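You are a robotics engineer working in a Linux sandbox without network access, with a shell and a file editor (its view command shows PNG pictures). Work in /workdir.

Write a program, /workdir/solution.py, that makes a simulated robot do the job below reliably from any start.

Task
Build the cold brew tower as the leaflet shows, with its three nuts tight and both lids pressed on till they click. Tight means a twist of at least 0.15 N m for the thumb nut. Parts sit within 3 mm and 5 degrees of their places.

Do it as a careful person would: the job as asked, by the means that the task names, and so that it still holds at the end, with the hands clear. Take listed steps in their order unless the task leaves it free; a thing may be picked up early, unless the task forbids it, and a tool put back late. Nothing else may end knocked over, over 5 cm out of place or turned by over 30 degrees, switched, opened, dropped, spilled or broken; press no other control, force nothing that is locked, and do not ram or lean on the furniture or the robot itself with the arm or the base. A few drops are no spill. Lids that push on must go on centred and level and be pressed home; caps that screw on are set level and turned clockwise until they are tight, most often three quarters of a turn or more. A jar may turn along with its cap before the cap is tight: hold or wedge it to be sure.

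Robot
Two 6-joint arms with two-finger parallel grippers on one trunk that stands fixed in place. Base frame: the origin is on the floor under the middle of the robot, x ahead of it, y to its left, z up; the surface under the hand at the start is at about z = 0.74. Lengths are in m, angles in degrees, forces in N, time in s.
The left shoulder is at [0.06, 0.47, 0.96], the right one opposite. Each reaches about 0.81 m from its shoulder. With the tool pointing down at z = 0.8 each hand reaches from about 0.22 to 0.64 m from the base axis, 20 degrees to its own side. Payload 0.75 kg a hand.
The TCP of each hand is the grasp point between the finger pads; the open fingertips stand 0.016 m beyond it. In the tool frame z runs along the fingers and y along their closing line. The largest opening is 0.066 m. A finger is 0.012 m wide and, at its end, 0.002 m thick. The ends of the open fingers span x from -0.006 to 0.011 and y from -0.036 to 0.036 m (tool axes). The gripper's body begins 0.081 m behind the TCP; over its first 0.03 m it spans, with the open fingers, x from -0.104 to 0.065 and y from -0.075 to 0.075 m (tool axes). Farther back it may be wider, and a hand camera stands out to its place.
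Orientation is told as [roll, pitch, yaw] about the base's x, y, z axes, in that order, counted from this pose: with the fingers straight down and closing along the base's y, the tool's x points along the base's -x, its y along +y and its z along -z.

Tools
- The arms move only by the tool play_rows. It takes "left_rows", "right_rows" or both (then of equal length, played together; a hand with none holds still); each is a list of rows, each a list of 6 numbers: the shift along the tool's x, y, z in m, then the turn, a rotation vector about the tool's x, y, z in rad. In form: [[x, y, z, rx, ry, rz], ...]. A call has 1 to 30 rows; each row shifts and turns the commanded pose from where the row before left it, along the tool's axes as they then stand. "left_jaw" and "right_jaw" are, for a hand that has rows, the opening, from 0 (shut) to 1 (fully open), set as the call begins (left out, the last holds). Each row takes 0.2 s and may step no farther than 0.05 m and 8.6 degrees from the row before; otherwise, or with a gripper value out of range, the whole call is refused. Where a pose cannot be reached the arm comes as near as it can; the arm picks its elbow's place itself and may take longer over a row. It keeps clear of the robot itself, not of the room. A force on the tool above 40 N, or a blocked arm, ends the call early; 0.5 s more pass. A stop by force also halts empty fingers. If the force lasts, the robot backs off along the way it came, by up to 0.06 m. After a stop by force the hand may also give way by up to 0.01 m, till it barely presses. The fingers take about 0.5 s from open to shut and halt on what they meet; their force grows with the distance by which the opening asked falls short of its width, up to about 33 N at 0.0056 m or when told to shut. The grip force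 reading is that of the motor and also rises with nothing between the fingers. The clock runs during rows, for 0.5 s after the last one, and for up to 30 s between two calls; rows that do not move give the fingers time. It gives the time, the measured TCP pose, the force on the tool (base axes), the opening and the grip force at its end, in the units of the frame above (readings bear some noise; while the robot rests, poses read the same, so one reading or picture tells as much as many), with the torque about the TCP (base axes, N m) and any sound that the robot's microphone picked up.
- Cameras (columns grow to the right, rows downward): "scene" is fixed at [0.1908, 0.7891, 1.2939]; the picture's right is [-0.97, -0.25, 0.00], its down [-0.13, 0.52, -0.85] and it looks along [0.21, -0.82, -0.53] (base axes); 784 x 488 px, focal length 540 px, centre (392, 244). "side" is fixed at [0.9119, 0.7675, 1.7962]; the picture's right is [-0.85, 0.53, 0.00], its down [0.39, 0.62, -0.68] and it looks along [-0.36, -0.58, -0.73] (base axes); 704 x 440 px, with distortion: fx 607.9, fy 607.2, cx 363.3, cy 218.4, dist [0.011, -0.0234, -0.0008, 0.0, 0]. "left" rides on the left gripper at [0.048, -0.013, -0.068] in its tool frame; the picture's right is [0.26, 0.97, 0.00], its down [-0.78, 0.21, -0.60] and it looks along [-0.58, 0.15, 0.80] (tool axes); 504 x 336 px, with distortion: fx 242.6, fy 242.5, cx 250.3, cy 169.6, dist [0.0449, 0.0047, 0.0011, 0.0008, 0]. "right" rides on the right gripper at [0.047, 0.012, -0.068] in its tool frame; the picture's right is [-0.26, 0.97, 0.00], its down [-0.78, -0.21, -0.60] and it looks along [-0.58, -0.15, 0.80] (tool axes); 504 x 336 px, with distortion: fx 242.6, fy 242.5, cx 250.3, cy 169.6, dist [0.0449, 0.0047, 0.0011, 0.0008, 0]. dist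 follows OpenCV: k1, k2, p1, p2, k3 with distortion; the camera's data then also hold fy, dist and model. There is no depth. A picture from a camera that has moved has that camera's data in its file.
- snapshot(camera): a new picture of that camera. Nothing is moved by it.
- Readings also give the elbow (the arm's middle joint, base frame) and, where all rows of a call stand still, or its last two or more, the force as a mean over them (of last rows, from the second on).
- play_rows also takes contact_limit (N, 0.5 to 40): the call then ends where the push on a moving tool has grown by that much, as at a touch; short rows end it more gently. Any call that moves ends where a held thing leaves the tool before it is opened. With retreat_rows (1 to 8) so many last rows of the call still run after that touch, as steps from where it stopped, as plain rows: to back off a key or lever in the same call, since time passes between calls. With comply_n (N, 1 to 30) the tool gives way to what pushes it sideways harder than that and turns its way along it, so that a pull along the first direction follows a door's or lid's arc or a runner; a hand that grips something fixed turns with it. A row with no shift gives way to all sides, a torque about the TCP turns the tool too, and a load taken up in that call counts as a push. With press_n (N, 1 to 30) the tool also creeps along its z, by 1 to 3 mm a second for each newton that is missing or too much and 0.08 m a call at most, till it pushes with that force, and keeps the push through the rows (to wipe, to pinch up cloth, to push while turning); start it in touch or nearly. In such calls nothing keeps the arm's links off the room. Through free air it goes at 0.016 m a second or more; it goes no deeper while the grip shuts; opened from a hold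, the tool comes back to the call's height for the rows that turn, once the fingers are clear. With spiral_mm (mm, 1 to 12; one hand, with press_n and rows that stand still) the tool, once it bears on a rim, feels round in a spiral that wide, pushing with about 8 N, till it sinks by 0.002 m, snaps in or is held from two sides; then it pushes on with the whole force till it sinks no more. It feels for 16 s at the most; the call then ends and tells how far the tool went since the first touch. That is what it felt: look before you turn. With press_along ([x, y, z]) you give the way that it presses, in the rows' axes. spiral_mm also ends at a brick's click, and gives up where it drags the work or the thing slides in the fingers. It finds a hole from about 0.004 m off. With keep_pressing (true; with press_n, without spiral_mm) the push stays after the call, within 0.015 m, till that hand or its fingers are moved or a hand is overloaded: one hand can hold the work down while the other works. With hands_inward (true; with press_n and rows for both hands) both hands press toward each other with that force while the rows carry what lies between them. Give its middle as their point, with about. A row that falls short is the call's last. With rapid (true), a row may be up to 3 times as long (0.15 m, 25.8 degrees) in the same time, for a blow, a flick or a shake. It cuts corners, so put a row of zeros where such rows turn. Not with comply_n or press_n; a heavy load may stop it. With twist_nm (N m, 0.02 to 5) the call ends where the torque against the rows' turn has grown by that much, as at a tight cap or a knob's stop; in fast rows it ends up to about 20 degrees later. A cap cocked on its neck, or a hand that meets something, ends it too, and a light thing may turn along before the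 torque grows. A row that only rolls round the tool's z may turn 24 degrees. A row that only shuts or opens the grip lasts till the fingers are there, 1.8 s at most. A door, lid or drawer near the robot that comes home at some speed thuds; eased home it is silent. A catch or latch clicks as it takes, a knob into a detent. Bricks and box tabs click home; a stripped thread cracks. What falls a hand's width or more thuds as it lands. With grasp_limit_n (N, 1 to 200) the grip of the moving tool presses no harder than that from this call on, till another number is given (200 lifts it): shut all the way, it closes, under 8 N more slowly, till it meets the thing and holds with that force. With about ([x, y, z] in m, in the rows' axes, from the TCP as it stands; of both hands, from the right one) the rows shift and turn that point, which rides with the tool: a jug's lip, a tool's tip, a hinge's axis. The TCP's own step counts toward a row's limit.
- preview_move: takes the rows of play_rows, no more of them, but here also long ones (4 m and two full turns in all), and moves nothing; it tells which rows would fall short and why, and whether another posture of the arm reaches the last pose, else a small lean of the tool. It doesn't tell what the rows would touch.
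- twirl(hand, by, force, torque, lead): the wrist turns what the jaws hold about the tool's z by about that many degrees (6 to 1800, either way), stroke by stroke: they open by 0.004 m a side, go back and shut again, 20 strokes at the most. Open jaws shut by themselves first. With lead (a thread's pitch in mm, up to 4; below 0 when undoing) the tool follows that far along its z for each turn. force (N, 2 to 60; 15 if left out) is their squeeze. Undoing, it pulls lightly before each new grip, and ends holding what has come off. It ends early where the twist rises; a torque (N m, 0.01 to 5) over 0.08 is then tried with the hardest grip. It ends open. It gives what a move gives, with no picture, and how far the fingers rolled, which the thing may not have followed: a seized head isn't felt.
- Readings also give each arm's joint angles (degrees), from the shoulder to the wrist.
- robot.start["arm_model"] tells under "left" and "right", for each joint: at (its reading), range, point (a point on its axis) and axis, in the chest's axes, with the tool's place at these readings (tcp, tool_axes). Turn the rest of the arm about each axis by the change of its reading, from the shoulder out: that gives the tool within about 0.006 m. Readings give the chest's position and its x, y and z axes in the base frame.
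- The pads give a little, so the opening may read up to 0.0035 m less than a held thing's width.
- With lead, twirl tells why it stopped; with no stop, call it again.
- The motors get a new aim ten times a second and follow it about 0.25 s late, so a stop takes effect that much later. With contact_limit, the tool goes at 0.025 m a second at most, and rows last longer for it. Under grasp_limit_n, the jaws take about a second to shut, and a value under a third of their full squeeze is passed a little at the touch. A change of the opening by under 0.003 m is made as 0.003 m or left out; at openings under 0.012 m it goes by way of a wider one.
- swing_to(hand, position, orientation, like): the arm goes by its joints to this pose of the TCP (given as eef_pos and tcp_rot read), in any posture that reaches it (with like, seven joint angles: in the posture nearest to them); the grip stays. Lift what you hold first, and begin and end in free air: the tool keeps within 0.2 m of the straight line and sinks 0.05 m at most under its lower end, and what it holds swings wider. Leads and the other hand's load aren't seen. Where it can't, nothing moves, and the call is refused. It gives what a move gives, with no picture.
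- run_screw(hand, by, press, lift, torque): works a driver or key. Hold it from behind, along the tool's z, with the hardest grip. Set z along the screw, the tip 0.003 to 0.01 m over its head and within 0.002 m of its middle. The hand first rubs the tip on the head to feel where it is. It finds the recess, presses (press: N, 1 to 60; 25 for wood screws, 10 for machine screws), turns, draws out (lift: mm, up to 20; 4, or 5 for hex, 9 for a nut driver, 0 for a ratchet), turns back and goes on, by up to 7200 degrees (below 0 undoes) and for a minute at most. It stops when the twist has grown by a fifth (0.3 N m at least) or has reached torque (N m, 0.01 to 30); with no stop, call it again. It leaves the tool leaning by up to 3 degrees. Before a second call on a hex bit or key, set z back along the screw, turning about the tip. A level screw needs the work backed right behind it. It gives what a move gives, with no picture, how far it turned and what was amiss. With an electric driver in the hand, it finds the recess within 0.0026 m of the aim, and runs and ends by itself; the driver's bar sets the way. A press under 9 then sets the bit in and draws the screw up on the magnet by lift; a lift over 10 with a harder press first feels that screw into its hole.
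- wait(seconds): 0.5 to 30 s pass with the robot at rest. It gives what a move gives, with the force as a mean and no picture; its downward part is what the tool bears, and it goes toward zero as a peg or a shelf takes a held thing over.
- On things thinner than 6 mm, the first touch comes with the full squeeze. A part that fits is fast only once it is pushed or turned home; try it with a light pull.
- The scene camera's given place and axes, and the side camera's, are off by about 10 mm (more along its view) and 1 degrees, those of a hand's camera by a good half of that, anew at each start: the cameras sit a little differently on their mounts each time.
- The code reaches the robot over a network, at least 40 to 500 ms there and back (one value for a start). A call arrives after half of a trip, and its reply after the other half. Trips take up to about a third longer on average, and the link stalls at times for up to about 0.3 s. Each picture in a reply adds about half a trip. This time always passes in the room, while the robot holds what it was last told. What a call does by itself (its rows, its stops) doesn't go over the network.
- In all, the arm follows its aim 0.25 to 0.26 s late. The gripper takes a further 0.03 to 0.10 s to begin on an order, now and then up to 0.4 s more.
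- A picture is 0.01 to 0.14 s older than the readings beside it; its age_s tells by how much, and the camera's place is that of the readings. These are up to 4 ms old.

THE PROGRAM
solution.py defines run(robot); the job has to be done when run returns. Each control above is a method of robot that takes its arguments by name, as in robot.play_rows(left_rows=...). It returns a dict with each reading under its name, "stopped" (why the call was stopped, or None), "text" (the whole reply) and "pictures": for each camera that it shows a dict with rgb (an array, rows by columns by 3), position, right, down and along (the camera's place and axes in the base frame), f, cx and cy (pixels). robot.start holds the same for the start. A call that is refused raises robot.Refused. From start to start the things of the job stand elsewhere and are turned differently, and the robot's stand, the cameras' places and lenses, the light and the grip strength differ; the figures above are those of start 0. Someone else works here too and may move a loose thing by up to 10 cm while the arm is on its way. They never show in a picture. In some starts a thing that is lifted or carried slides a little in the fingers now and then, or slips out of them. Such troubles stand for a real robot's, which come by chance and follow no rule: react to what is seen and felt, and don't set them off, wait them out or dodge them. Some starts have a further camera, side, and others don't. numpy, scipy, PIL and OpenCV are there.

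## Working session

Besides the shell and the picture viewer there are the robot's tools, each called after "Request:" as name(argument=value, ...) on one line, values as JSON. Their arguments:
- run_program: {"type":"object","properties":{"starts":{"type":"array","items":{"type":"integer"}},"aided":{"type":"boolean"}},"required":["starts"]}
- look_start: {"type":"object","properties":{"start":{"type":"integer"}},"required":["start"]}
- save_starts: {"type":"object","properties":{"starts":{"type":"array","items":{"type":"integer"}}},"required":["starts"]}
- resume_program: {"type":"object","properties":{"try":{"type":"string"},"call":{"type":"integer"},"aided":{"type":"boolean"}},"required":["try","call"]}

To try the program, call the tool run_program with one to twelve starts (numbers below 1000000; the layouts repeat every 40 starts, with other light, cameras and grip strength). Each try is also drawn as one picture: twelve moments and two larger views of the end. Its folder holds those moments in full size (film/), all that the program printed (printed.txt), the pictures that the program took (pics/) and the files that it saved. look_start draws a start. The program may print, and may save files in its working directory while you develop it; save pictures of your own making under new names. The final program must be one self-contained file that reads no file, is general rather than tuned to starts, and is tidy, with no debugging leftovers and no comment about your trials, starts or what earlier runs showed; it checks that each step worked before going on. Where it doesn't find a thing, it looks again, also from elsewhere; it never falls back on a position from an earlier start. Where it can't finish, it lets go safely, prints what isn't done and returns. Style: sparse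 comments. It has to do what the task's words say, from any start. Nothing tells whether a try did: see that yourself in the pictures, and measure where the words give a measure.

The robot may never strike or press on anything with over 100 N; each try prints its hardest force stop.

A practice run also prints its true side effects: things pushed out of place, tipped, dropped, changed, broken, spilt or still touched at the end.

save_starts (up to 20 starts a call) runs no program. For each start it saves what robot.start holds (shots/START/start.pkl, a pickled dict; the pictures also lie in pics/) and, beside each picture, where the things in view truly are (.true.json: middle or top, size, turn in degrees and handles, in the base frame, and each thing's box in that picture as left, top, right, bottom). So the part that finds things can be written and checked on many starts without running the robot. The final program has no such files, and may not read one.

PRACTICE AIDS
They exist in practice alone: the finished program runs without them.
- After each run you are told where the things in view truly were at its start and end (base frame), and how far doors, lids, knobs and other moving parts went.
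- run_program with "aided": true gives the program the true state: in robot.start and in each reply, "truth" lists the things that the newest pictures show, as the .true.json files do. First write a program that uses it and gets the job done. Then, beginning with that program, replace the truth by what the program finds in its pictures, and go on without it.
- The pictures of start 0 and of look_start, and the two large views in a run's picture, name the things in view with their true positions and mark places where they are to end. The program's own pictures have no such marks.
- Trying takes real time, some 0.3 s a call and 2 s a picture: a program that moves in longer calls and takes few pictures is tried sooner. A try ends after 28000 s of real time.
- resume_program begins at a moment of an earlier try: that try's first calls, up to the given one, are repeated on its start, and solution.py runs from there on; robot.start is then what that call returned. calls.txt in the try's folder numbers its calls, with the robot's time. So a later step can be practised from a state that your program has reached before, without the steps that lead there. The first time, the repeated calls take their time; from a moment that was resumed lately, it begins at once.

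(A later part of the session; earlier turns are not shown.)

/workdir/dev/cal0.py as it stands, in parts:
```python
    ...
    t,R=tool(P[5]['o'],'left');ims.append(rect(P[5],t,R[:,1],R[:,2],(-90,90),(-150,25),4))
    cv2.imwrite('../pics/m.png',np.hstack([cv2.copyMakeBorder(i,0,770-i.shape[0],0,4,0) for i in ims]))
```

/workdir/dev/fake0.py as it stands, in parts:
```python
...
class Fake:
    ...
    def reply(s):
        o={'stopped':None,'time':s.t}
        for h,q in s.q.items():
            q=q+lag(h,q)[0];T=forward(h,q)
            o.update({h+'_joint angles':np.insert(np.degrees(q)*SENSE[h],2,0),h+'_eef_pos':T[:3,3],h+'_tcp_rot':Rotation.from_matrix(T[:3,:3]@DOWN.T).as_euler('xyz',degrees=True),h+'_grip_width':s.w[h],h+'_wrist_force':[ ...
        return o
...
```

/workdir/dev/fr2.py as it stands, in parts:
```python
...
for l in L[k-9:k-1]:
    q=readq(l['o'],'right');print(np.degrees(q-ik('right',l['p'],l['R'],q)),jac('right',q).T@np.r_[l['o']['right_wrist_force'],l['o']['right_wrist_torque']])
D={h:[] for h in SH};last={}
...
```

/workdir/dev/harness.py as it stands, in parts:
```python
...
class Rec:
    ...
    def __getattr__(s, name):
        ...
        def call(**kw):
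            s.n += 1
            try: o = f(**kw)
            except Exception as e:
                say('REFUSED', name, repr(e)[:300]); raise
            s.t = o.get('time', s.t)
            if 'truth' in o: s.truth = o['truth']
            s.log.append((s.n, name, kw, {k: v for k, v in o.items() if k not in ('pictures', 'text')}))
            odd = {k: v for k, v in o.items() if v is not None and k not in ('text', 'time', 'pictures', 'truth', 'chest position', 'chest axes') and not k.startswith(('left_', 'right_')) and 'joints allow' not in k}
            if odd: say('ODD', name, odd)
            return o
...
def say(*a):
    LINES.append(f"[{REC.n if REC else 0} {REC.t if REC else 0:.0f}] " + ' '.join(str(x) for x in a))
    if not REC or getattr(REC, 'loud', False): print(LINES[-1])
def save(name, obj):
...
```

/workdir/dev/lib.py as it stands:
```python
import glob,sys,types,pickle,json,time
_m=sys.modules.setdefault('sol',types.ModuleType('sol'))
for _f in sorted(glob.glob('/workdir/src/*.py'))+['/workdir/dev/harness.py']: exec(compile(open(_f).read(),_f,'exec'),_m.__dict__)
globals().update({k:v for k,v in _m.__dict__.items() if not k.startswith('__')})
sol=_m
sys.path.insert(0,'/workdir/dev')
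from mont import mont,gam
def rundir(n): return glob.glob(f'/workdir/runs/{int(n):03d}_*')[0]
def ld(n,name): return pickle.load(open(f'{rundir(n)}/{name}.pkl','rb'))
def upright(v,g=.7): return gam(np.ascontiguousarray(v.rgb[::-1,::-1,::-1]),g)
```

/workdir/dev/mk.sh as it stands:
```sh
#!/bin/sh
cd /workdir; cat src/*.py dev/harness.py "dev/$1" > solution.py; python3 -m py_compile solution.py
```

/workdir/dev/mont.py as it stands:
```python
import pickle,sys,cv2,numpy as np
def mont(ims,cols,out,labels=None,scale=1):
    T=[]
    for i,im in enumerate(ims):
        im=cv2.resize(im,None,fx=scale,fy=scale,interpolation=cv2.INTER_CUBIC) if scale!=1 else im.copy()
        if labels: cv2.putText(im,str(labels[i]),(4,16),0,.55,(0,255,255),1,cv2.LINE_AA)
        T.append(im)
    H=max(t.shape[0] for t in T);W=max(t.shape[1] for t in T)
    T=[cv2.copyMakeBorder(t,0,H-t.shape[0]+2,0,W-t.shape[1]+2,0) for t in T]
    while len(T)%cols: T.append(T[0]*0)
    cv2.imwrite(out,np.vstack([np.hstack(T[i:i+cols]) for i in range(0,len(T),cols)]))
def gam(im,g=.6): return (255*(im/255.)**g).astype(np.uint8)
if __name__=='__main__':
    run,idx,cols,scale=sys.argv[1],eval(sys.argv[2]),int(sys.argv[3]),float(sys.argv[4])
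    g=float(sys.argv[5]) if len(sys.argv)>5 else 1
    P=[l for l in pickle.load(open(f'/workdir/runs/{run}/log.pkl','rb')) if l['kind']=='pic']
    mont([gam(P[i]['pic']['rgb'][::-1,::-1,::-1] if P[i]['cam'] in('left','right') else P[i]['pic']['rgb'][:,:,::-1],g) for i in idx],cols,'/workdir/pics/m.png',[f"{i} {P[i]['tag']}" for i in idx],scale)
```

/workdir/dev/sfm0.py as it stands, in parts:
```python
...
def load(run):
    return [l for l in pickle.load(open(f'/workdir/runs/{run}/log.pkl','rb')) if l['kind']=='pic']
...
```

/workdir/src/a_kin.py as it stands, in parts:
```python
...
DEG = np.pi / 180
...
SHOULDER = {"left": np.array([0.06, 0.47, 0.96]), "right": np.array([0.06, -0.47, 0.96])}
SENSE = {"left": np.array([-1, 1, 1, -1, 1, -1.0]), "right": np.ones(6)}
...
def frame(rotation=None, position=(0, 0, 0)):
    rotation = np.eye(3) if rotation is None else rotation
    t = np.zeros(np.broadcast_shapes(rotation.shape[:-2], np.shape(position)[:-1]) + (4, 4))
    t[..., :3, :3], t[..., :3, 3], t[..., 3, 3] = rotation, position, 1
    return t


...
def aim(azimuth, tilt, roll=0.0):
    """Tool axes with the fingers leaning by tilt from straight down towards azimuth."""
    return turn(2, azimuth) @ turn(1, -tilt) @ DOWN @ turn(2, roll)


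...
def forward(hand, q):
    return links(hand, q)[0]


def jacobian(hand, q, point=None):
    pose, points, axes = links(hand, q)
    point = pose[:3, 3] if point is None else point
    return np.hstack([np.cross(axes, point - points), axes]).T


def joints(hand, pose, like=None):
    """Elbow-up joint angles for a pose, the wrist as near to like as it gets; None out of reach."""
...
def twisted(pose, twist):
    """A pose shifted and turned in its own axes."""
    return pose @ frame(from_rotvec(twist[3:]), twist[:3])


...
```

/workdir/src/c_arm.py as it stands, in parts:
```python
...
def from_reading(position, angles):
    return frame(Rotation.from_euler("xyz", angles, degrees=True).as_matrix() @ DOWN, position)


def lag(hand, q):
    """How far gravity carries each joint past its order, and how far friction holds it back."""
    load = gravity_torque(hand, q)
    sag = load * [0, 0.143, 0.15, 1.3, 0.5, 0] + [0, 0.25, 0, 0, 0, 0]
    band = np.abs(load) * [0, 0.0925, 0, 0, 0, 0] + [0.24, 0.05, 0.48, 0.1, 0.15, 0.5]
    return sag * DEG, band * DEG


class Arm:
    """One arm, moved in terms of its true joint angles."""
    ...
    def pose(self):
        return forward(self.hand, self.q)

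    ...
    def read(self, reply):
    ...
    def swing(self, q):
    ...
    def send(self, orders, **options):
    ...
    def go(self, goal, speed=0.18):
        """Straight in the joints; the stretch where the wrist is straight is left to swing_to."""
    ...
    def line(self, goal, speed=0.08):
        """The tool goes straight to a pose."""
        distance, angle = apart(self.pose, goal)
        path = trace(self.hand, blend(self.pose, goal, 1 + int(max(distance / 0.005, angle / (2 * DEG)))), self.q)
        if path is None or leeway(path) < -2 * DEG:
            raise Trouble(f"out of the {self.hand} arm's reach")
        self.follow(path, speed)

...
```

```bash
cd /workdir; ls runs; cat runs/*_start8/say.txt | cut -c1-130
```

```text
003_start0
004_start0
005_start0
006_start0
007_start0
008_start14
008_start20
008_start23
008_start8
[0 0] read 109
[0 0] /workdir/runs/008_start8 2
[3 5] travel left 2 [ 0.1  -0.04  0.06 -0.1   0.22  0.5 ] 1.1
[4 9] travel right 2 [-0.15 -0.15 -0.03  0.06  0.06 -0.32] 1.1
[5 13] travel left 2 [ 0.17 -0.25  0.13 -0.28  0.07  0.51] 1.9
[6 13] ODD snapshot {'taken': ''}
[7 16] travel left 2 [ 0.07  0.02 -0.28  0.01  0.3  -0.33] 1.6
[8 16] ODD snapshot {'taken': ''}
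[9 18] travel left 2 [ 0.07 -0.17  0.33  0.16 -0.04 -0.23] 1.5
[10 18] ODD snapshot {'taken': ''}
[11 22] travel left 2 [-0.05 -0.12  0.45 -0.3  -0.07  0.06] 1.8
[12 22] ODD snapshot {'taken': ''}
[14 26] travel left 3 [ 0.07  0.04  0.12 -0.31 -0.12  0.34] 0.5
[15 26] ODD snapshot {'taken': ''}
[16 31] travel left 2 [ 0.06  0.15 -0.21 -0.06  0.12  0.1 ] 0.6
[17 31] ODD snapshot {'taken': ''}
[18 35] travel left 2 [ 0.05 -0.06  0.26 -0.23 -0.07 -0.01] 1.5
[19 35] ODD snapshot {'taken': ''}
[20 37] travel left 2 [-0.04  0.05 -0.42 -0.1   0.31  0.2 ] 1.8
[21 37] ODD snapshot {'taken': ''}
[22 41] travel left 2 [-0.05  0.2  -0.07 -0.13  0.06 -0.02] 2.0
[23 41] ODD snapshot {'taken': ''}
[24 44] travel left 2 [ 0.08  0.02  0.07 -0.16 -0.15  0.41] 0.6
[25 44] ODD snapshot {'taken': ''}
[26 47] travel left 2 [ 0.11 -0.32  0.48 -0.21 -0.32 -0.08] 1.0
[27 47] ODD snapshot {'taken': ''}
[28 53] travel left 2 [-0.39 -0.2   0.23  0.08 -0.16 -0.34] 1.8
[29 56] travel right 2 [-0.01 -0.25  0.22 -0.06 -0.25 -0.28] 0.7
[30 56] ODD snapshot {'taken': ''}
[31 58] travel right 2 [ 0.01 -0.23  0.53  0.41 -0.14 -0.17] 1.2
[32 58] ODD snapshot {'taken': ''}
[33 61] travel right 2 [-0.07  0.15 -0.26 -0.01  0.22  0.37] 0.9
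[34 61] ODD snapshot {'taken': ''}
[35 66] travel right 2 [-0.06 -0.07  0.16  0.12  0.07 -0.08] 0.8
[36 66] ODD snapshot {'taken': ''}
[37 69] travel right 2 [ 0.   -0.23  0.46  0.17 -0.62 -0.36] 0.6
[38 69] ODD snapshot {'taken': ''}
[40 76] travel right 3 [ 0.07 -0.38  0.57 -0.43 -0.23  0.67] 1.6
[41 76] ODD snapshot {'taken': ''}
[42 79] travel right 2 [ 0.03 -0.38  0.65 -0.28 -0.28  0.4 ] 1.3
[43 79] ODD snapshot {'taken': ''}
[44 83] travel right 2 [ 0.02 -0.62  1.32 -0.12 -0.69  0.24] 1.3
[45 83] ODD snapshot {'taken': ''}
[46 86] travel right 2 [ 0.07 -0.23  0.49 -0.49 -0.35  0.52] 0.9
[47 86] ODD snapshot {'taken': ''}
[48 88] travel right 2 [ 0.   -0.53  1.01 -0.18 -0.42  0.42] 1.7
[49 88] ODD snapshot {'taken': ''}
[50 91] travel right 2 [ 0.05 -0.65  1.2  -0.4  -0.38  0.62] 1.4
[51 91] ODD snapshot {'taken': ''}
[52 96] travel right 2 [-0.02 -0.08  0.11 -0.2  -0.12 -0.35] 0.8
[52 96] (array([0.79, 0.03, 0.88]), array([ 0.86,  0.11, -0.5 ])) [3.89 3.36 2.79 6.77 2.85 3.8 ]
[52 96] [-1.53 -0.03 -0.07  3.38 -0.82 -2.51] [ 2.49  0.99 14.32] [-0.06  0.52  0.24]
[52 96] [-1.04  0.08 -0.29  2.14  1.02  0.51] [-3.64  5.99 12.35] [-0.27  0.04  0.09]
[52 96] survey 0.36 0.47 0.25 25.0
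[53 104] travel left 2 [-0.24 -0.37  0.13  0.07  0.07 -0.1 ] 1.6
[54 104] ODD snapshot {'taken': ''}
[54 104] survey 0.36 0.3 0.25 25.0
[55 107] travel left 2 [ 0.17 -0.5   0.29 -0.18 -0.11 -0.3 ] 1.4
[56 107] ODD snapshot {'taken': ''}
[56 107] survey 0.36 0.13 0.25 35.0
[57 110] travel left 2 [ 0.19 -0.25 -0.06 -0.2   0.23  0.12] 1.7
[58 110] ODD snapshot {'taken': ''}
[63 117] settle [1.73 0.68 0.69 0.72 0.88 0.55] [-0.02  0.06 -0.03 -0.17  0.02  0.23]
[68 124] settle [2.5  0.85 0.42 0.67 0.25 0.86] [ 0.08  0.06 -0.    0.09  0.13  0.17]
[73 130] settle [3.65 1.15 0.53 0.74 0.52 1.13] [ 0.08  0.2  -0.04 -0.02  0.16 -0.06]
[73 130] survey 0.36 -0.02 0.33 45.0
[76 137] travel left 4 [-0.06  0.02 -0.41 -0.27  0.33  0.37] 2.3
[77 137] ODD snapshot {'taken': ''}
[77 137] survey 0.56 -0.02 0.44 35.0
[79 142] travel left 3 [ 0.05 -0.38  0.6  -0.04 -0.42  0.31] 1.1
[80 142] ODD snapshot {'taken': ''}
[80 142] survey 0.56 0.13 0.29 45.0
[82 148] travel left 3 [-0.1  -0.26  0.29 -0.06 -0.07  0.24] 1.7
[83 148] ODD snapshot {'taken': ''}
[88 155] settle [1.69 0.99 0.65 2.58 1.89 1.61] [-0.07  0.01  0.18 -0.24 -0.06  0.04]
[93 161] settle [0.97 0.46 0.61 0.69 0.46 1.66] [ 0.04  0.02 -0.29  0.02  0.15  0.04]
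[98 168] settle [5.39 0.86 1.27 0.66 1.08 1.21] [ 0.02  0.17 -0.12  0.02 -0.1  -0.03]
[98 168] survey 0.56 0.3 0.25 25.0
[99 170] travel left 2 [ 0.06 -0.09  0.24 -0.17 -0.02  0.36] 1.1
[100 170] ODD snapshot {'taken': ''}
[100 170] survey 0.56 0.47 0.25 25.0
[101 173] travel left 2 [-0.06  0.03  0.1   0.16 -0.04 -0.32] 1.0
[102 173] ODD snapshot {'taken': ''}
[103 177] travel left 2 [ 0.    0.14 -0.09 -0.22  0.13 -0.13] 0.8
[103 177] survey 0.36 -0.62 0.25 25.0
[104 179] travel right 2 [ 0.04 -0.27  0.03 -0.05 -0.01 -0.33] 1.0
[105 179] ODD snapshot {'taken': ''}
[110 186] settle [1.   0.9  1.   0.58 0.64 1.27] [-0.01 -0.02  0.16  0.08  0.05  0.36]
[115 192] settle [0.55 1.01 0.33 0.36 0.14 0.32] [ 0.06  0.06 -0.08 -0.12  0.02  0.25]
[120 199] settle [4.08 0.29 0.66 1.23 0.54 0.6 ] [ 0.01  0.04  0.08 -0.04 -0.08  0.05]
[120 199] survey 0.36 -0.46 0.25 25.0
[121 201] travel right 2 [-0.24 -0.24  0.19  0.14 -0.15 -0.45] 0.7
[122 201] ODD snapshot {'taken': ''}
[122 201] survey 0.36 -0.3 0.25 35.0
[123 204] travel right 2 [-0.15 -0.36  0.25  0.1  -0.02 -0.33] 1.3
[124 204] ODD snapshot {'taken': ''}
[124 204] survey 0.36 -0.14 0.33 45.0
[125 207] travel right 2 [-0.13 -0.09  0.32  0.17 -0.09  0.13] 2.0
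[126 207] ODD snapshot {'taken': ''}
[131 214] settle [2.04 0.93 0.75 0.33 1.36 0.23] [ 0.06 -0.01  0.07 -0.14 -0.17  0.28]
[136 220] settle [0.71 2.39 0.5  1.2  0.94 0.57] [ 0.09 -0.    0.02 -0.11  0.11  0.08]
[141 227] settle [3.78 1.98 0.64 0.77 1.07 1.01] [ 0.03 -0.06  0.01  0.36 -0.04 -0.2 ]
[141 227] survey 0.56 -0.14 0.38 25.0
[143 232] travel right 3 [-0.1  -0.18  0.33 -0.05  0.13 -0.01] 1.8
[144 232] ODD snapshot {'taken': ''}
[144 232] survey 0.56 -0.3 0.29 45.0
[146 237] travel right 3 [-0.19 -0.08 -0.14  0.18  0.34 -0.33] 1.7
[147 237] ODD snapshot {'taken': ''}
[147 237] survey 0.56 -0.46 0.25 25.0
[148 241] travel right 2 [-0.09 -0.01  0.13  0.07 -0.06  0.09] 0.8
[149 241] ODD snapshot {'taken': ''}
[154 248] settle [0.83 0.71 0.58 0.37 0.19 1.52] [ 0.03 -0.11  0.16  0.05  0.19 -0.03]
[159 254] settle [2.21 1.55 0.8  0.91 1.05 3.76] [-0.27  0.18  0.43  0.36 -0.2  -0.31]
[164 260] settle [1.86 2.19 0.87 0.68 0.82 0.86] [-0.04  0.08 -0.09 -0.17  0.06 -0.  ]
[164 260] survey 0.56 -0.62 0.25 25.0
[165 263] travel right 2 [ 0.01  0.02  0.03 -0.13 -0.14  0.32] 0.6
[166 263] ODD snapshot {'taken': ''}
[167 266] travel right 2 [-0.03  0.23 -0.2  -0.06  0.11  0.33] 0.8
[167 266] real 165 cpu 10
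```

```bash
cd /workdir; sed -i "s/if not REC or getattr(REC, 'loud', False)/if not REC/; s/('text', 'time', 'pictures', 'truth', /('text', 'time', 'pictures', 'truth', 'taken', /" dev/harness.py
cat >> dev/lib.py <<'E'
def ld(n,name,s=None): return pickle.load(open(glob.glob(f'/workdir/runs/{int(n):03d}_start{"*" if s is None else s}')[0]+f'/{name}.pkl','rb'))
E
for s in 14 20 23; do grep -A2 "array" runs/008_start$s/say.txt; done
cat > dev/a1.py <<'E'
from lib import *
def series(n,s):
    C=ld(n,'calls',s);cmd={};out=[]
    class R: start=pickle.load(open(f'/workdir/shots/{s%40}/start.pkl','rb'))
    A={h:Arm(R,h) for h in SHOULDER}
    for k,name,kw,o in C:
        if name=='snapshot': continue
        if name=='swing_to':
            h=kw['hand'];cmd[h]=joints(h,from_reading(kw['position'],kw['orientation']),np.radians(np.delete(kw['like'],2))*SENSE[h]);rows=[]
        else:
            h='left' if 'left_rows' in kw else 'right';rows=kw[h+'_rows'];T=forward(h,cmd[h])
            for r in rows: T=twisted(T,np.array(r));cmd[h]=joints(h,T,cmd[h])
        for a in A.values(): a.read(o)
        out.append((k,h,len(rows),cmd[h].copy(),A[h].reading.copy(),A['left' if h=='right' else 'right'].reading.copy(),o))
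    return out
if __name__=='__main__':
    S=series(8,23)
    for (k0,_,_,c0,r0,p0,_),(k,h,n,c,r,p,o) in zip(S,S[1:]):
        if 126<=k<=140 or 148<=k<=163: print(k,n,'dc',np.degrees(c-c0),'dr',np.degrees(r-r0),'lag',np.degrees(r-c-lag(h,c)[0]),np.degrees(abs(p-p0)).max().round(2))
E
cd dev; python3 a1.py
```

```text
[52 82] (array([ 0.74, -0.22,  0.88]), array([ 0.87,  0.03, -0.5 ])) [1.28 2.22 2.01 2.5  2.64 2.2 ]
[52 82] [ 0.36 -0.57  0.07 -1.75 -0.12 -3.05] [ 2.41  3.   10.79] [-0.24 -0.33 -0.41]
[52 82] [-0.43 -0.37 -0.22  0.66  1.46  0.05] [-1.58  1.97  5.33] [-0.19  0.06  0.06]
[52 96] (array([0.79, 0.02, 0.87]), array([ 0.86,  0.06, -0.5 ])) [3.36 2.59 1.91 4.8  3.12 3.51]
[52 96] [-1.46  0.4  -0.35  1.12 -2.33  0.38] [-0.44  4.56 -1.95] [0.32 0.32 0.26]
[52 96] [-0.47  0.34 -0.   -1.64  1.73  0.22] [ 0.27 -5.52  5.97] [-0.23  0.44  0.34]
[53 98] (array([ 0.72, -0.05,  0.88]), array([ 0.86,  0.01, -0.5 ])) [2.37 2.67 3.89 5.27 4.51 4.32]
[53 98] [ 0.03 -0.08  0.37 -1.73 -3.59  3.08] [ 1.66 -7.47  3.82] [-0.08 -0.07  0.09]
[53 98] [ 0.66  0.41 -0.27 -3.29 -0.34  3.41] [  4.12  -1.5  -10.18] [-0.37 -0.73 -0.4 ]
126 2 dc [-0.    0.59  0.   -0.2  -0.    0.9 ] dr [ 0.34 -0.05 -0.07 -0.31 -0.26  0.9 ] lag [-0.45 -0.91  0.46  0.1   0.42 -0.3 ] 0.03
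127 2 dc [ 0.16  0.25  0.02 -0.03 -0.2  -0.9 ] dr [ 0.21  0.21 -0.04 -0.01 -0.21 -0.45] lag [-0.4  -0.95  0.4   0.11  0.41  0.15] 0.0
128 2 dc [ 0.01  0.25 -0.04 -0.01 -0.04  0.77] dr [ 0.25  0.62 -0.19 -0.43 -0.03  0.8 ] lag [-0.16 -0.59  0.25 -0.3   0.42  0.18] 0.0
129 2 dc [-0.66 -1.09  0.94  0.24  0.02 -0.54] dr [-0.31 -0.6   0.35  0.43  0.04 -0.16] lag [ 0.18 -0.09 -0.34 -0.11  0.44  0.56] 0.04
130 2 dc [ 0.63  0.89 -0.94 -0.04 -0.03 -0.25] dr [ 0.26  0.51 -0.36 -0.14 -0.14 -0.27] lag [-0.18 -0.48  0.24 -0.22  0.33  0.55] 0.01
131 2 dc [-0.43 -0.65  0.91  0.04 -0.08  0.71] dr [ 0.02 -0.17  0.44  0.02 -0.3   0.11] lag [ 0.27  0.01 -0.22 -0.23  0.11 -0.05] 0.0
132 2 dc [-0.06 -0.02 -0.65  0.1   0.49  0.03] dr [-0.37 -0.04 -0.14  0.39  0.51 -0.09] lag [-0.04 -0.02  0.29  0.05  0.13 -0.16] 0.04
133 2 dc [ 0.48  0.54  0.   -0.31 -0.46 -0.05] dr [ 0.17  0.08 -0.09 -0.48 -0.27  0.21] lag [-0.35 -0.49  0.2  -0.12  0.32  0.09] 0.03
134 2 dc [ 0.1   0.02  0.53  0.1  -0.03 -0.58] dr [ 0.27  0.01 -0.02 -0.11 -0.1  -0.22] lag [-0.18 -0.5  -0.36 -0.34  0.26  0.46] 0.01
135 2 dc [-0.34  0.01  0.09  0.25  0.3   0.47] dr [0.03 0.02 0.02 0.42 0.29 0.01] lag [ 0.19 -0.49 -0.42 -0.17  0.25  0.  ] 0.0
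136 2 dc [-0.14  0.38  0.56  0.24 -1.12 -0.83] dr [-0.12  0.58  0.2   0.33 -0.69 -0.57] lag [ 0.22 -0.29 -0.78 -0.08  0.68  0.26] 0.0
137 2 dc [-0.05 -0.5   0.25 -0.11 -0.25  0.46] dr [-0.32 -0.01  0.52  0.25 -0.54 -0.23] lag [-0.06  0.21 -0.51  0.28  0.39 -0.43] 0.02
138 2 dc [ 0.41 -0.16 -0.95 -0.25  0.37  0.25] dr [ 0.09 -0.25 -0.02 -0.36 -0.08  0.24] lag [-0.39  0.12  0.42  0.17 -0.06 -0.44] 0.0
139 2 dc [ 0.14  0.5  -0.11 -0.    0.21  0.16] dr [ 0.16  0.   -0.27 -0.22  0.21  0.39] lag [-0.37 -0.38  0.25 -0.05 -0.06 -0.21] 0.04
140 2 dc [-0.02  0.04  0.93  0.28  0.05 -0.7 ] dr [ 0.02  0.02  0.17  0.51  0.37 -0.71] lag [-0.33 -0.39 -0.5   0.19  0.27 -0.22] 0.0
149 2 dc [ 0.48  0.01  0.03 -0.    0.   -0.02] dr [-0.01 -0.18  0.3  -0.05 -0.11  0.3 ] lag [-0.31  0.46 -0.19  0.24  0.14 -0.19] 0.06
150 2 dc [ 0.06  1.25 -0.99 -0.08 -0.01 -0.96] dr [ 0.21 -0.   -0.15 -0.08 -0.08 -0.3 ] lag [-0.16 -0.81  0.65  0.24  0.08  0.47] 0.0
151 2 dc [-0.53  0.14 -0.15  0.02  0.31 -0.02] dr [-0.08  0.32 -0.73  0.01  0.59 -0.33] lag [ 0.29 -0.63  0.07  0.23  0.36  0.16] 0.0
152 2 dc [-0.05 -1.4   1.1   0.01 -0.29  1.  ] dr [-0.03 -0.19  0.58 -0.01 -0.34  0.7 ] lag [ 0.3   0.6  -0.46  0.21  0.31 -0.14] 0.0
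153 2 dc [ 0.02  1.29  0.03 -0.01 -0.14 -0.96] dr [-0.    0.07  0.24 -0.3  -0.25 -0.17] lag [ 0.27 -0.63 -0.25 -0.08  0.21  0.66] 0.0
154 2 dc [ 0.6   0.02 -1.07  0.24  0.28  0.19] dr [ 0.13  0.1  -0.61  0.37  0.19 -0.04] lag [-0.2  -0.56  0.21  0.06  0.11  0.43] 0.0
155 2 dc [-0.01 -1.23  0.83 -0.29  0.   -0.04] dr [-0.02 -0.    0.15  0.01 -0.04 -0.07] lag [-0.21  0.68 -0.47  0.36  0.06  0.41] 0.0
156 2 dc [-0.02 -0.06 -0.01 -0.1  -0.04  0.74] dr [ 0.02 -0.03  0.04 -0.11 -0.01 -0.02] lag [-0.17  0.71 -0.42  0.34  0.09 -0.36] 0.0
157 2 dc [ 0.02 -0.04  0.04  0.01  0.03  0.09] dr [-0.   -0.02 -0.01  0.    0.01  0.  ] lag [-0.19  0.73 -0.47  0.33  0.07 -0.45] 0.01
158 2 dc [-0.    0.03 -0.01  0.   -0.03  0.09] dr [ 0.03 -0.02  0.01 -0.03  0.01  0.07] lag [-0.16  0.68 -0.45  0.3   0.11 -0.47] 0.04
159 2 dc [ 0.03  1.58  0.36  0.33 -0.72 -1.18] dr [-0.    0.23  0.34 -0.03 -0.68 -0.43] lag [-0.19 -0.68 -0.47 -0.05  0.16  0.27] 0.0
160 2 dc [-0.   -0.04 -0.    0.07  0.14  1.09] dr [ 0.01  0.    0.06  0.14 -0.01  0.18] lag [-0.18 -0.64 -0.4   0.02  0.01 -0.64] 0.01
161 2 dc [ 0.01  0.   -0.7  -0.38  0.06  0.14] dr [ 0.02  0.05 -0.3  -0.29  0.38  0.62] lag [-0.17 -0.6  -0.    0.1   0.34 -0.15] 0.01
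162 2 dc [-0.51  0.05  0.71  0.34 -0.15 -0.97] dr [ 0.01 -0.    0.3   0.06 -0.39 -0.05] lag [ 0.35 -0.64 -0.41 -0.18  0.1   0.77] 0.0
163 2 dc [-0.04 -0.   -0.52  0.14 -0.1  -0.25] dr [-0.18  0.08 -0.21  0.39  0.1  -0.76] lag [ 0.21 -0.56 -0.11  0.07  0.3   0.26] 0.0
```

```bash
cd /workdir/dev; cat plot.py; cat > a2.py <<'E'
from a1 import *
from plot import panel
S=[x for s in (23,) for x in series(8,s)]
ims=[]
for hand in SHOULDER:
  Lg=[];T=[];N=[]
  for k,h,n,c,r,p,o in S:
    if h!=hand: continue
    T.append(jacobian(h,r).T@np.r_[o[h+'_wrist_force'],o[h+'_wrist_torque']]);Lg.append(np.degrees(r-c-lag(h,c)[0]));N.append(n)
  Lg=np.array(Lg);T=np.array(T)
  for j in range(6):
    im=np.full((280,280,3),255,np.uint8);sy=abs(T[:,j]).max()*1.1
    cv2.line(im,(140,0),(140,280),(200,200,200));cv2.line(im,(0,140),(280,140),(200,200,200))
    for a,b,n in zip(Lg[:,j],T[:,j],N): cv2.circle(im,(int(140+a*110),int(140-b/sy*140)),2,(255,0,0) if n==2 else (0,0,255),-1)
    cv2.putText(im,f'j{j} ymax {sy:.2f} x+-1.27',(3,12),0,.45,(0,0,0));ims.append(im)
mont(ims,6,'../pics/m.png')
E
python3 a2.py
```

```text
import cv2,numpy as np
def panel(series,title='',W=520,H=300):
    im=np.full((H,W,3),255,np.uint8);X=np.concatenate([np.ravel(s[0]) for s in series]);Y=np.concatenate([np.ravel(s[1]) for s in series])
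    x0,x1,y0,y1=X.min(),X.max()+1e-9,Y.min(),Y.max()+1e-9
    f=lambda x,y:(int(50+(x-x0)/(x1-x0)*(W-60)),int(H-22-(y-y0)/(y1-y0)*(H-45)))
    for y in np.linspace(y0,y1,5): cv2.line(im,f(x0,y),f(x1,y),(225,)*3);cv2.putText(im,f'{y:.2f}',(0,f(0,y)[1]+4),0,.4,(0,0,0),1,cv2.LINE_AA)
    for x in np.linspace(x0,x1,5): cv2.putText(im,f'{x:.2f}',(f(x,0)[0]-25,H-5),0,.4,(0,0,0),1,cv2.LINE_AA)
    if y0<0<y1: cv2.line(im,f(x0,0),f(x1,0),(150,)*3)
    C=[(0,0,220),(220,0,0),(0,160,0),(0,150,220),(180,0,180),(100,100,100)]
    for k,s in enumerate(series):
        P=[f(x,y) for x,y in zip(s[0],s[1])]
        for p in P: cv2.circle(im,p,2,C[k%6],-1)
        if len(s)>2:
            for a,b in zip(P,P[1:]): cv2.line(im,a,b,C[k%6])
    cv2.putText(im,title,(55,14),0,.5,(0,0,0),1,cv2.LINE_AA);return im
```

View /workdir/pics/m.png

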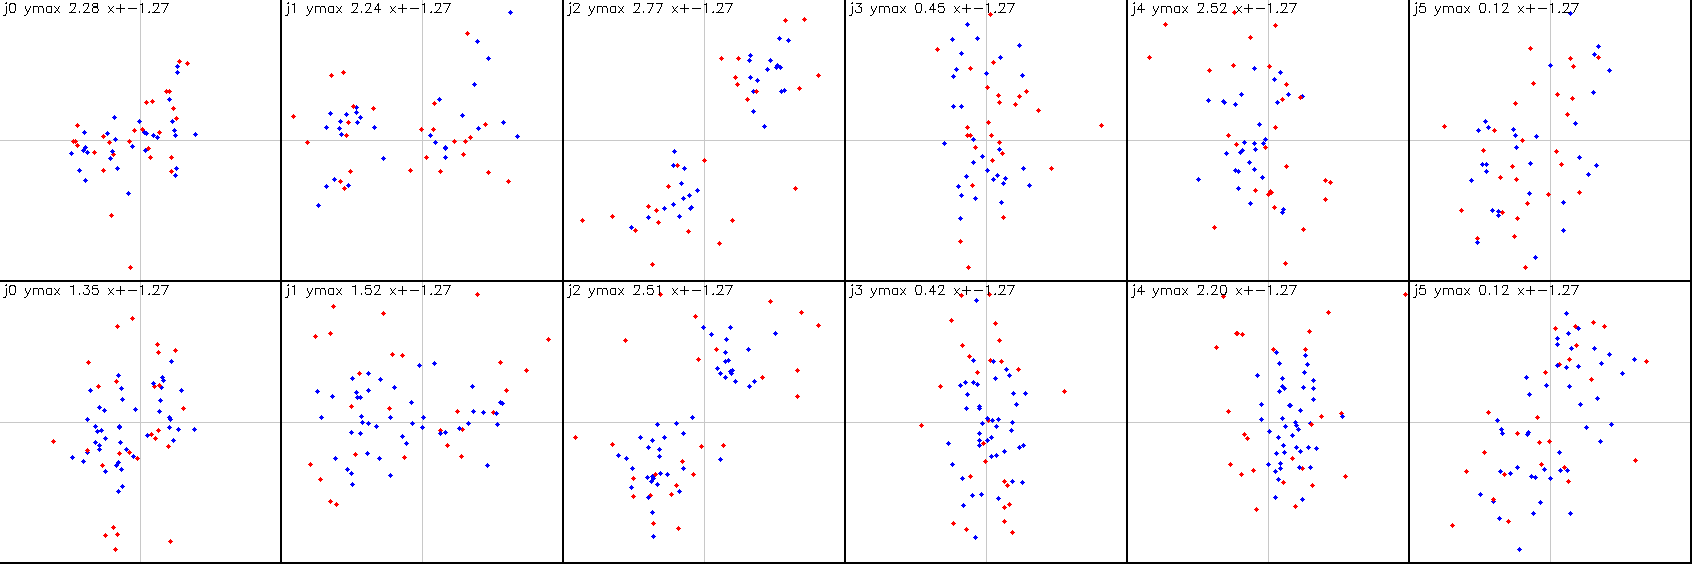

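```bash
cd /workdir; grep '>> ramp' runs/007_start0/printed.txt | cut -c4-80 | awk 'NR<=44' ; cat > dev/x2.py <<'E'
PARK = {h: np.radians([s * 12, -22, 105, 0, 85, 0]) for h, s in (("left", 1), ("right", -1))}
@harnessed
def run(robot):
    arms = [Arm(robot, h) for h in SHOULDER]
    arms[0].partner, arms[1].partner = arms[1], arms[0]
    for arm in arms:
        arm.swing(arm.q - [0, max(0.02, (1.06 - arm.pose[2, 3]) / 0.45), 0, 0, 0, 0])
    for arm in arms: arm.go(PARK[arm.hand])
    a = arms[1]
    q = joints('right', frame(aim(0.3, 45 * DEG), [0.62, -0.3, 1.04])); a.go(q)
    c = a.order.copy(); q = a.q
    def do(tag, orders, **kw):
        a.send(np.array(orders), **kw); say(tag, np.degrees(a.q - q), np.degrees(a.q - a.order - lag('right', a.order)[0]))
    for k in range(3): do('still', [c] * 3)
    d = np.radians([2, -2, 2, 2, 2, 2])
    for n, still in ((1, 0), (1, 5), (5, 0), (20, 0)):
        for k in range(5):
            a.send(np.array([c + d] * 2)); do(f'back n{n} s{still}', list(np.linspace(c + d, c, n + 1)[1:]) + [c] * still)
    for k in range(3): do('still', [c] * 3)
    for j in (5, 0):
        for k in range(6): do(f'only{j}', [c + np.eye(6)[j] * DEG * (k % 2) * (3 if j == 5 else 0.2)] * 2)
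    for step in (0.03, 0.1, 0.3):
        for k in range(14):
            c = c - d * step / 2; do(f'ramp{step}', [c])
    for k in range(5):
        a.send(np.array([c + d] * 2)); a.send(np.array([c] * 2), contact_limit=30); say('contact', np.degrees(a.q - c - lag('right', c)[0]))
E
dev/mk.sh x2.py
```

```text
ramp j0 0 dq [ 0.15  1.26  0.19  0.    0.35 -0.1 ] dp [-1.8  0.2 -9.9] F [2.1
ramp j0 5 dq [ 0.25  1.26  0.19 -0.1   0.35 -0.  ] dp [ -1.9   0.5 -10. ] F [
ramp j0 10 dq [ 0.85  1.26  0.19 -0.2   0.35  0.3 ] dp [ -3.6   4.  -10. ] F 
ramp j0 15 dq [ 1.35  1.26  0.19 -0.1   0.45  0.2 ] dp [-4.8  7.4 -9.9] F [2.
ramp j0 16 dq [ 1.45  1.26  0.19 -0.1   0.45  0.2 ] dp [-5.   7.9 -9.8] F [1.
ramp j0 17 dq [ 1.45  1.26  0.19 -0.2   0.45  0.2 ] dp [ -5.3   8.  -10. ] F 
ramp j0 18 dq [ 1.55  1.26  0.19 -0.2   0.45  0.2 ] dp [-5.5  8.5 -9.9] F [1.
ramp j0 18 dq [ 1.65  1.16  0.19 -0.2   0.45  0.2 ] dp [-5.7  8.9 -9.9] F [3.
ramp j0 18 dq [ 1.65  1.16  0.19 -0.2   0.45  0.2 ] dp [-5.8  9.  -9.8] F [2.
ramp j0 14 dq [ 1.65  1.16  0.19 -0.2   0.45  0.2 ] dp [-5.8  9.  -9.8] F [1.
ramp j0 12 dq [ 1.55  1.16  0.19 -0.2   0.15  0.1 ] dp [-4.6  8.9 -9.4] F [2.
ramp j0 10 dq [ 1.45  1.16  0.19 -0.2   0.25  0.2 ] dp [-4.7  8.2 -9.5] F [2.
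ramp j0 8 dq [1.15 1.16 0.19 0.   0.25 0.1 ] dp [-4.2  6.8 -9.6] F [2.6, 1.4,
ramp j0 7 dq [ 1.05  1.16  0.19  0.    0.25 -0.  ] dp [-4.1  6.  -9.5] F [2.4
ramp j0 6 dq [ 1.05  1.16  0.19 -0.2   0.25 -0.  ] dp [-4.   5.6 -9.3] F [2.4
ramp j0 5 dq [ 1.05  1.16  0.29 -0.2   0.25 -0.  ] dp [-4.1  5.5 -9.3] F [2.2
ramp j0 4 dq [ 0.95  1.16  0.29 -0.2   0.25 -0.  ] dp [-3.7  4.8 -9.4] F [3.3
ramp j0 3 dq [ 0.65  1.16  0.29  0.    0.25 -0.  ] dp [-3.3  3.3 -9.4] F [3.1
ramp j0 2 dq [ 0.45  1.06  0.29  0.1   0.25 -0.1 ] dp [-3.   2.8 -9.4] F [2.3
ramp j0 1 dq [ 0.45  1.06  0.29 -0.2   0.25 -0.  ] dp [-2.9  1.7 -9.4] F [1.7
ramp j0 0 dq [ 0.45  1.06  0.29 -0.2   0.25 -0.  ] dp [-3.   1.6 -9.4] F [1.9
ramp j0 -1 dq [ 0.25  1.06  0.29 -0.2   0.25 -0.  ] dp [-2.2  0.4 -9.4] F [1.
ramp j1 0 dq [ 0.25  1.06  0.29 -0.2   0.25 -0.  ] dp [-2.2  0.3 -9.4] F [1.0
ramp j1 5 dq [ 0.25  1.06  0.39 -0.2  -0.15 -0.  ] dp [-1.3  0.8 -9.4] F [2.9
ramp j1 10 dq [ 0.25  1.16  0.39 -0.2  -0.05 -0.  ] dp [ -1.7   0.5 -10.4] F 
ramp j1 15 dq [ 0.25  1.86  0.39 -0.2   0.05 -0.  ] dp [ -1.8   0.6 -15.4] F 
ramp j1 16 dq [ 0.25  1.96  0.39 -0.2   0.05 -0.  ] dp [ -1.7   0.5 -15.4] F 
ramp j1 17 dq [ 0.25  1.96  0.39 -0.2   0.05 -0.  ] dp [ -1.6   0.6 -15.4] F 
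ramp j1 18 dq [ 0.25  2.06  0.39 -0.2  -0.15 -0.  ] dp [ -1.1   0.6 -16. ] F 
ramp j1 18 dq [ 0.25  2.06  0.39 -0.2  -0.15 -0.  ] dp [ -1.1   0.6 -16.1] F 
ramp j1 18 dq [ 0.25  2.06  0.49 -0.2  -0.15 -0.  ] dp [ -1.1   0.6 -16.2] F 
ramp j1 14 dq [ 0.25  2.06  0.49 -0.2   0.15 -0.  ] dp [ -2.2   0.  -16.5] F 
ramp j1 12 dq [ 0.15  2.06  0.39  0.2   0.15 -0.3 ] dp [ -2.    0.4 -16.4] F 
ramp j1 10 dq [ 0.05  2.06  0.39  0.2   0.25 -0.3 ] dp [ -2.4   0.1 -16.5] F 
ramp j1 8 dq [ 0.05  2.06  0.39 -0.1   0.15 -0.1 ] dp [ -1.5  -0.7 -16.4] F [
ramp j1 7 dq [ 0.05  2.06  0.39 -0.2   0.15  0.1 ] dp [ -1.4  -0.9 -16.3] F [
ramp j1 6 dq [ 0.05  1.96  0.39 -0.1   0.15  0.1 ] dp [ -1.7  -0.6 -15.7] F [
ramp j1 5 dq [0.05 1.96 0.39 0.   0.15 0.1 ] dp [ -1.7  -0.6 -15.6] F [1.4, 1
ramp j1 4 dq [0.05 1.86 0.39 0.   0.25 0.1 ] dp [ -1.9  -0.6 -15.3] F [1.2, 2
ramp j1 3 dq [0.05 1.76 0.39 0.   0.45 0.1 ] dp [ -2.6  -0.7 -14.9] F [1.4, 0
ramp j1 2 dq [0.05 1.76 0.39 0.   0.45 0.1 ] dp [ -2.6  -0.7 -14.7] F [0.7, 1
ramp j1 1 dq [0.05 1.46 0.39 0.1  0.15 0.1 ] dp [ -1.8   0.1 -12.6] F [2.1, 1
ramp j1 0 dq [0.05 1.46 0.39 0.1  0.15 0.1 ] dp [ -1.9   0.  -12.1] F [1.7, 2
ramp j1 -1 dq [0.05 1.36 0.39 0.1  0.25 0.1 ] dp [ -2.2  -0.1 -12.1] F [1.7, 
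```

Request:
run_program(starts=[23])

```text
start 23: the program ran to its end; ended at 179 s after 115 calls; force stops 0; side effects: none; picture: runs/009_start23/film.png
truly, at the start (base frame, m): tower base middle [0.42, -0.015, 0.858], turned 83.0 degrees; bamboo sleeve middle [0.57, 0.436, 0.792], turned 89.0 degrees; bamboo sleeve middle [0.569, 0.386, 0.792], turned 89.0 degrees; bamboo sleeve middle [0.569, 0.336, 0.792], turned 89.0 degrees; bamboo sleeve middle [0.568, 0.286, 0.792], turned 89.0 degrees; bamboo sleeve middle [0.568, 0.236, 0.792], turned 89.0 degrees; bamboo sleeve middle [0.567, 0.186, 0.792], turned 89.0 degrees; round shelf middle [0.362, 0.392, 0.759], turned -91.0 degrees; round shelf middle [0.361, 0.234, 0.759], turned -91.0 degrees; cork coaster middle [0.279, -0.226, 0.751], turned -28.0 degrees; coffee beaker middle [0.566, -0.192, 0.775], turned -120.0 degrees; narrow brew cup middle [0.641, -0.346, 0.772], turned 89.0 degrees; filter disc middle [0.443, -0.308, 0.776], turned -44.0 degrees; wide water tank middle [0.506, -0.408, 0.781], turned 147.0 degrees; drip needle middle [0.431, -0.424, 0.789], turned 90.0 degrees; thumb nut middle [0.489, 0.392, 0.754], turned 89.0 degrees
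truly, at the end (base frame, m): tower base middle [0.42, -0.015, 0.858], turned 83.0 degrees; bamboo sleeve middle [0.57, 0.436, 0.792], turned 89.0 degrees; bamboo sleeve middle [0.569, 0.386, 0.792], turned 89.0 degrees; bamboo sleeve middle [0.569, 0.336, 0.792], turned 89.0 degrees; bamboo sleeve middle [0.568, 0.286, 0.792], turned 89.0 degrees; bamboo sleeve middle [0.568, 0.236, 0.792], turned 89.0 degrees; bamboo sleeve middle [0.567, 0.186, 0.792], turned 89.0 degrees; round shelf middle [0.362, 0.392, 0.759], turned -91.0 degrees; round shelf middle [0.361, 0.234, 0.759], turned -91.0 degrees; cork coaster middle [0.279, -0.226, 0.751], turned -28.0 degrees; coffee beaker middle [0.566, -0.192, 0.775], turned -120.0 degrees; narrow brew cup middle [0.641, -0.346, 0.772], turned 89.0 degrees; filter disc middle [0.443, -0.308, 0.776], turned -44.0 degrees; wide water tank middle [0.506, -0.408, 0.781], turned 147.0 degrees; drip needle middle [0.431, -0.424, 0.789], turned 90.0 degrees; thumb nut middle [0.489, 0.392, 0.754], turned 89.0 degrees
[115 179] real 95 cpu 1
```

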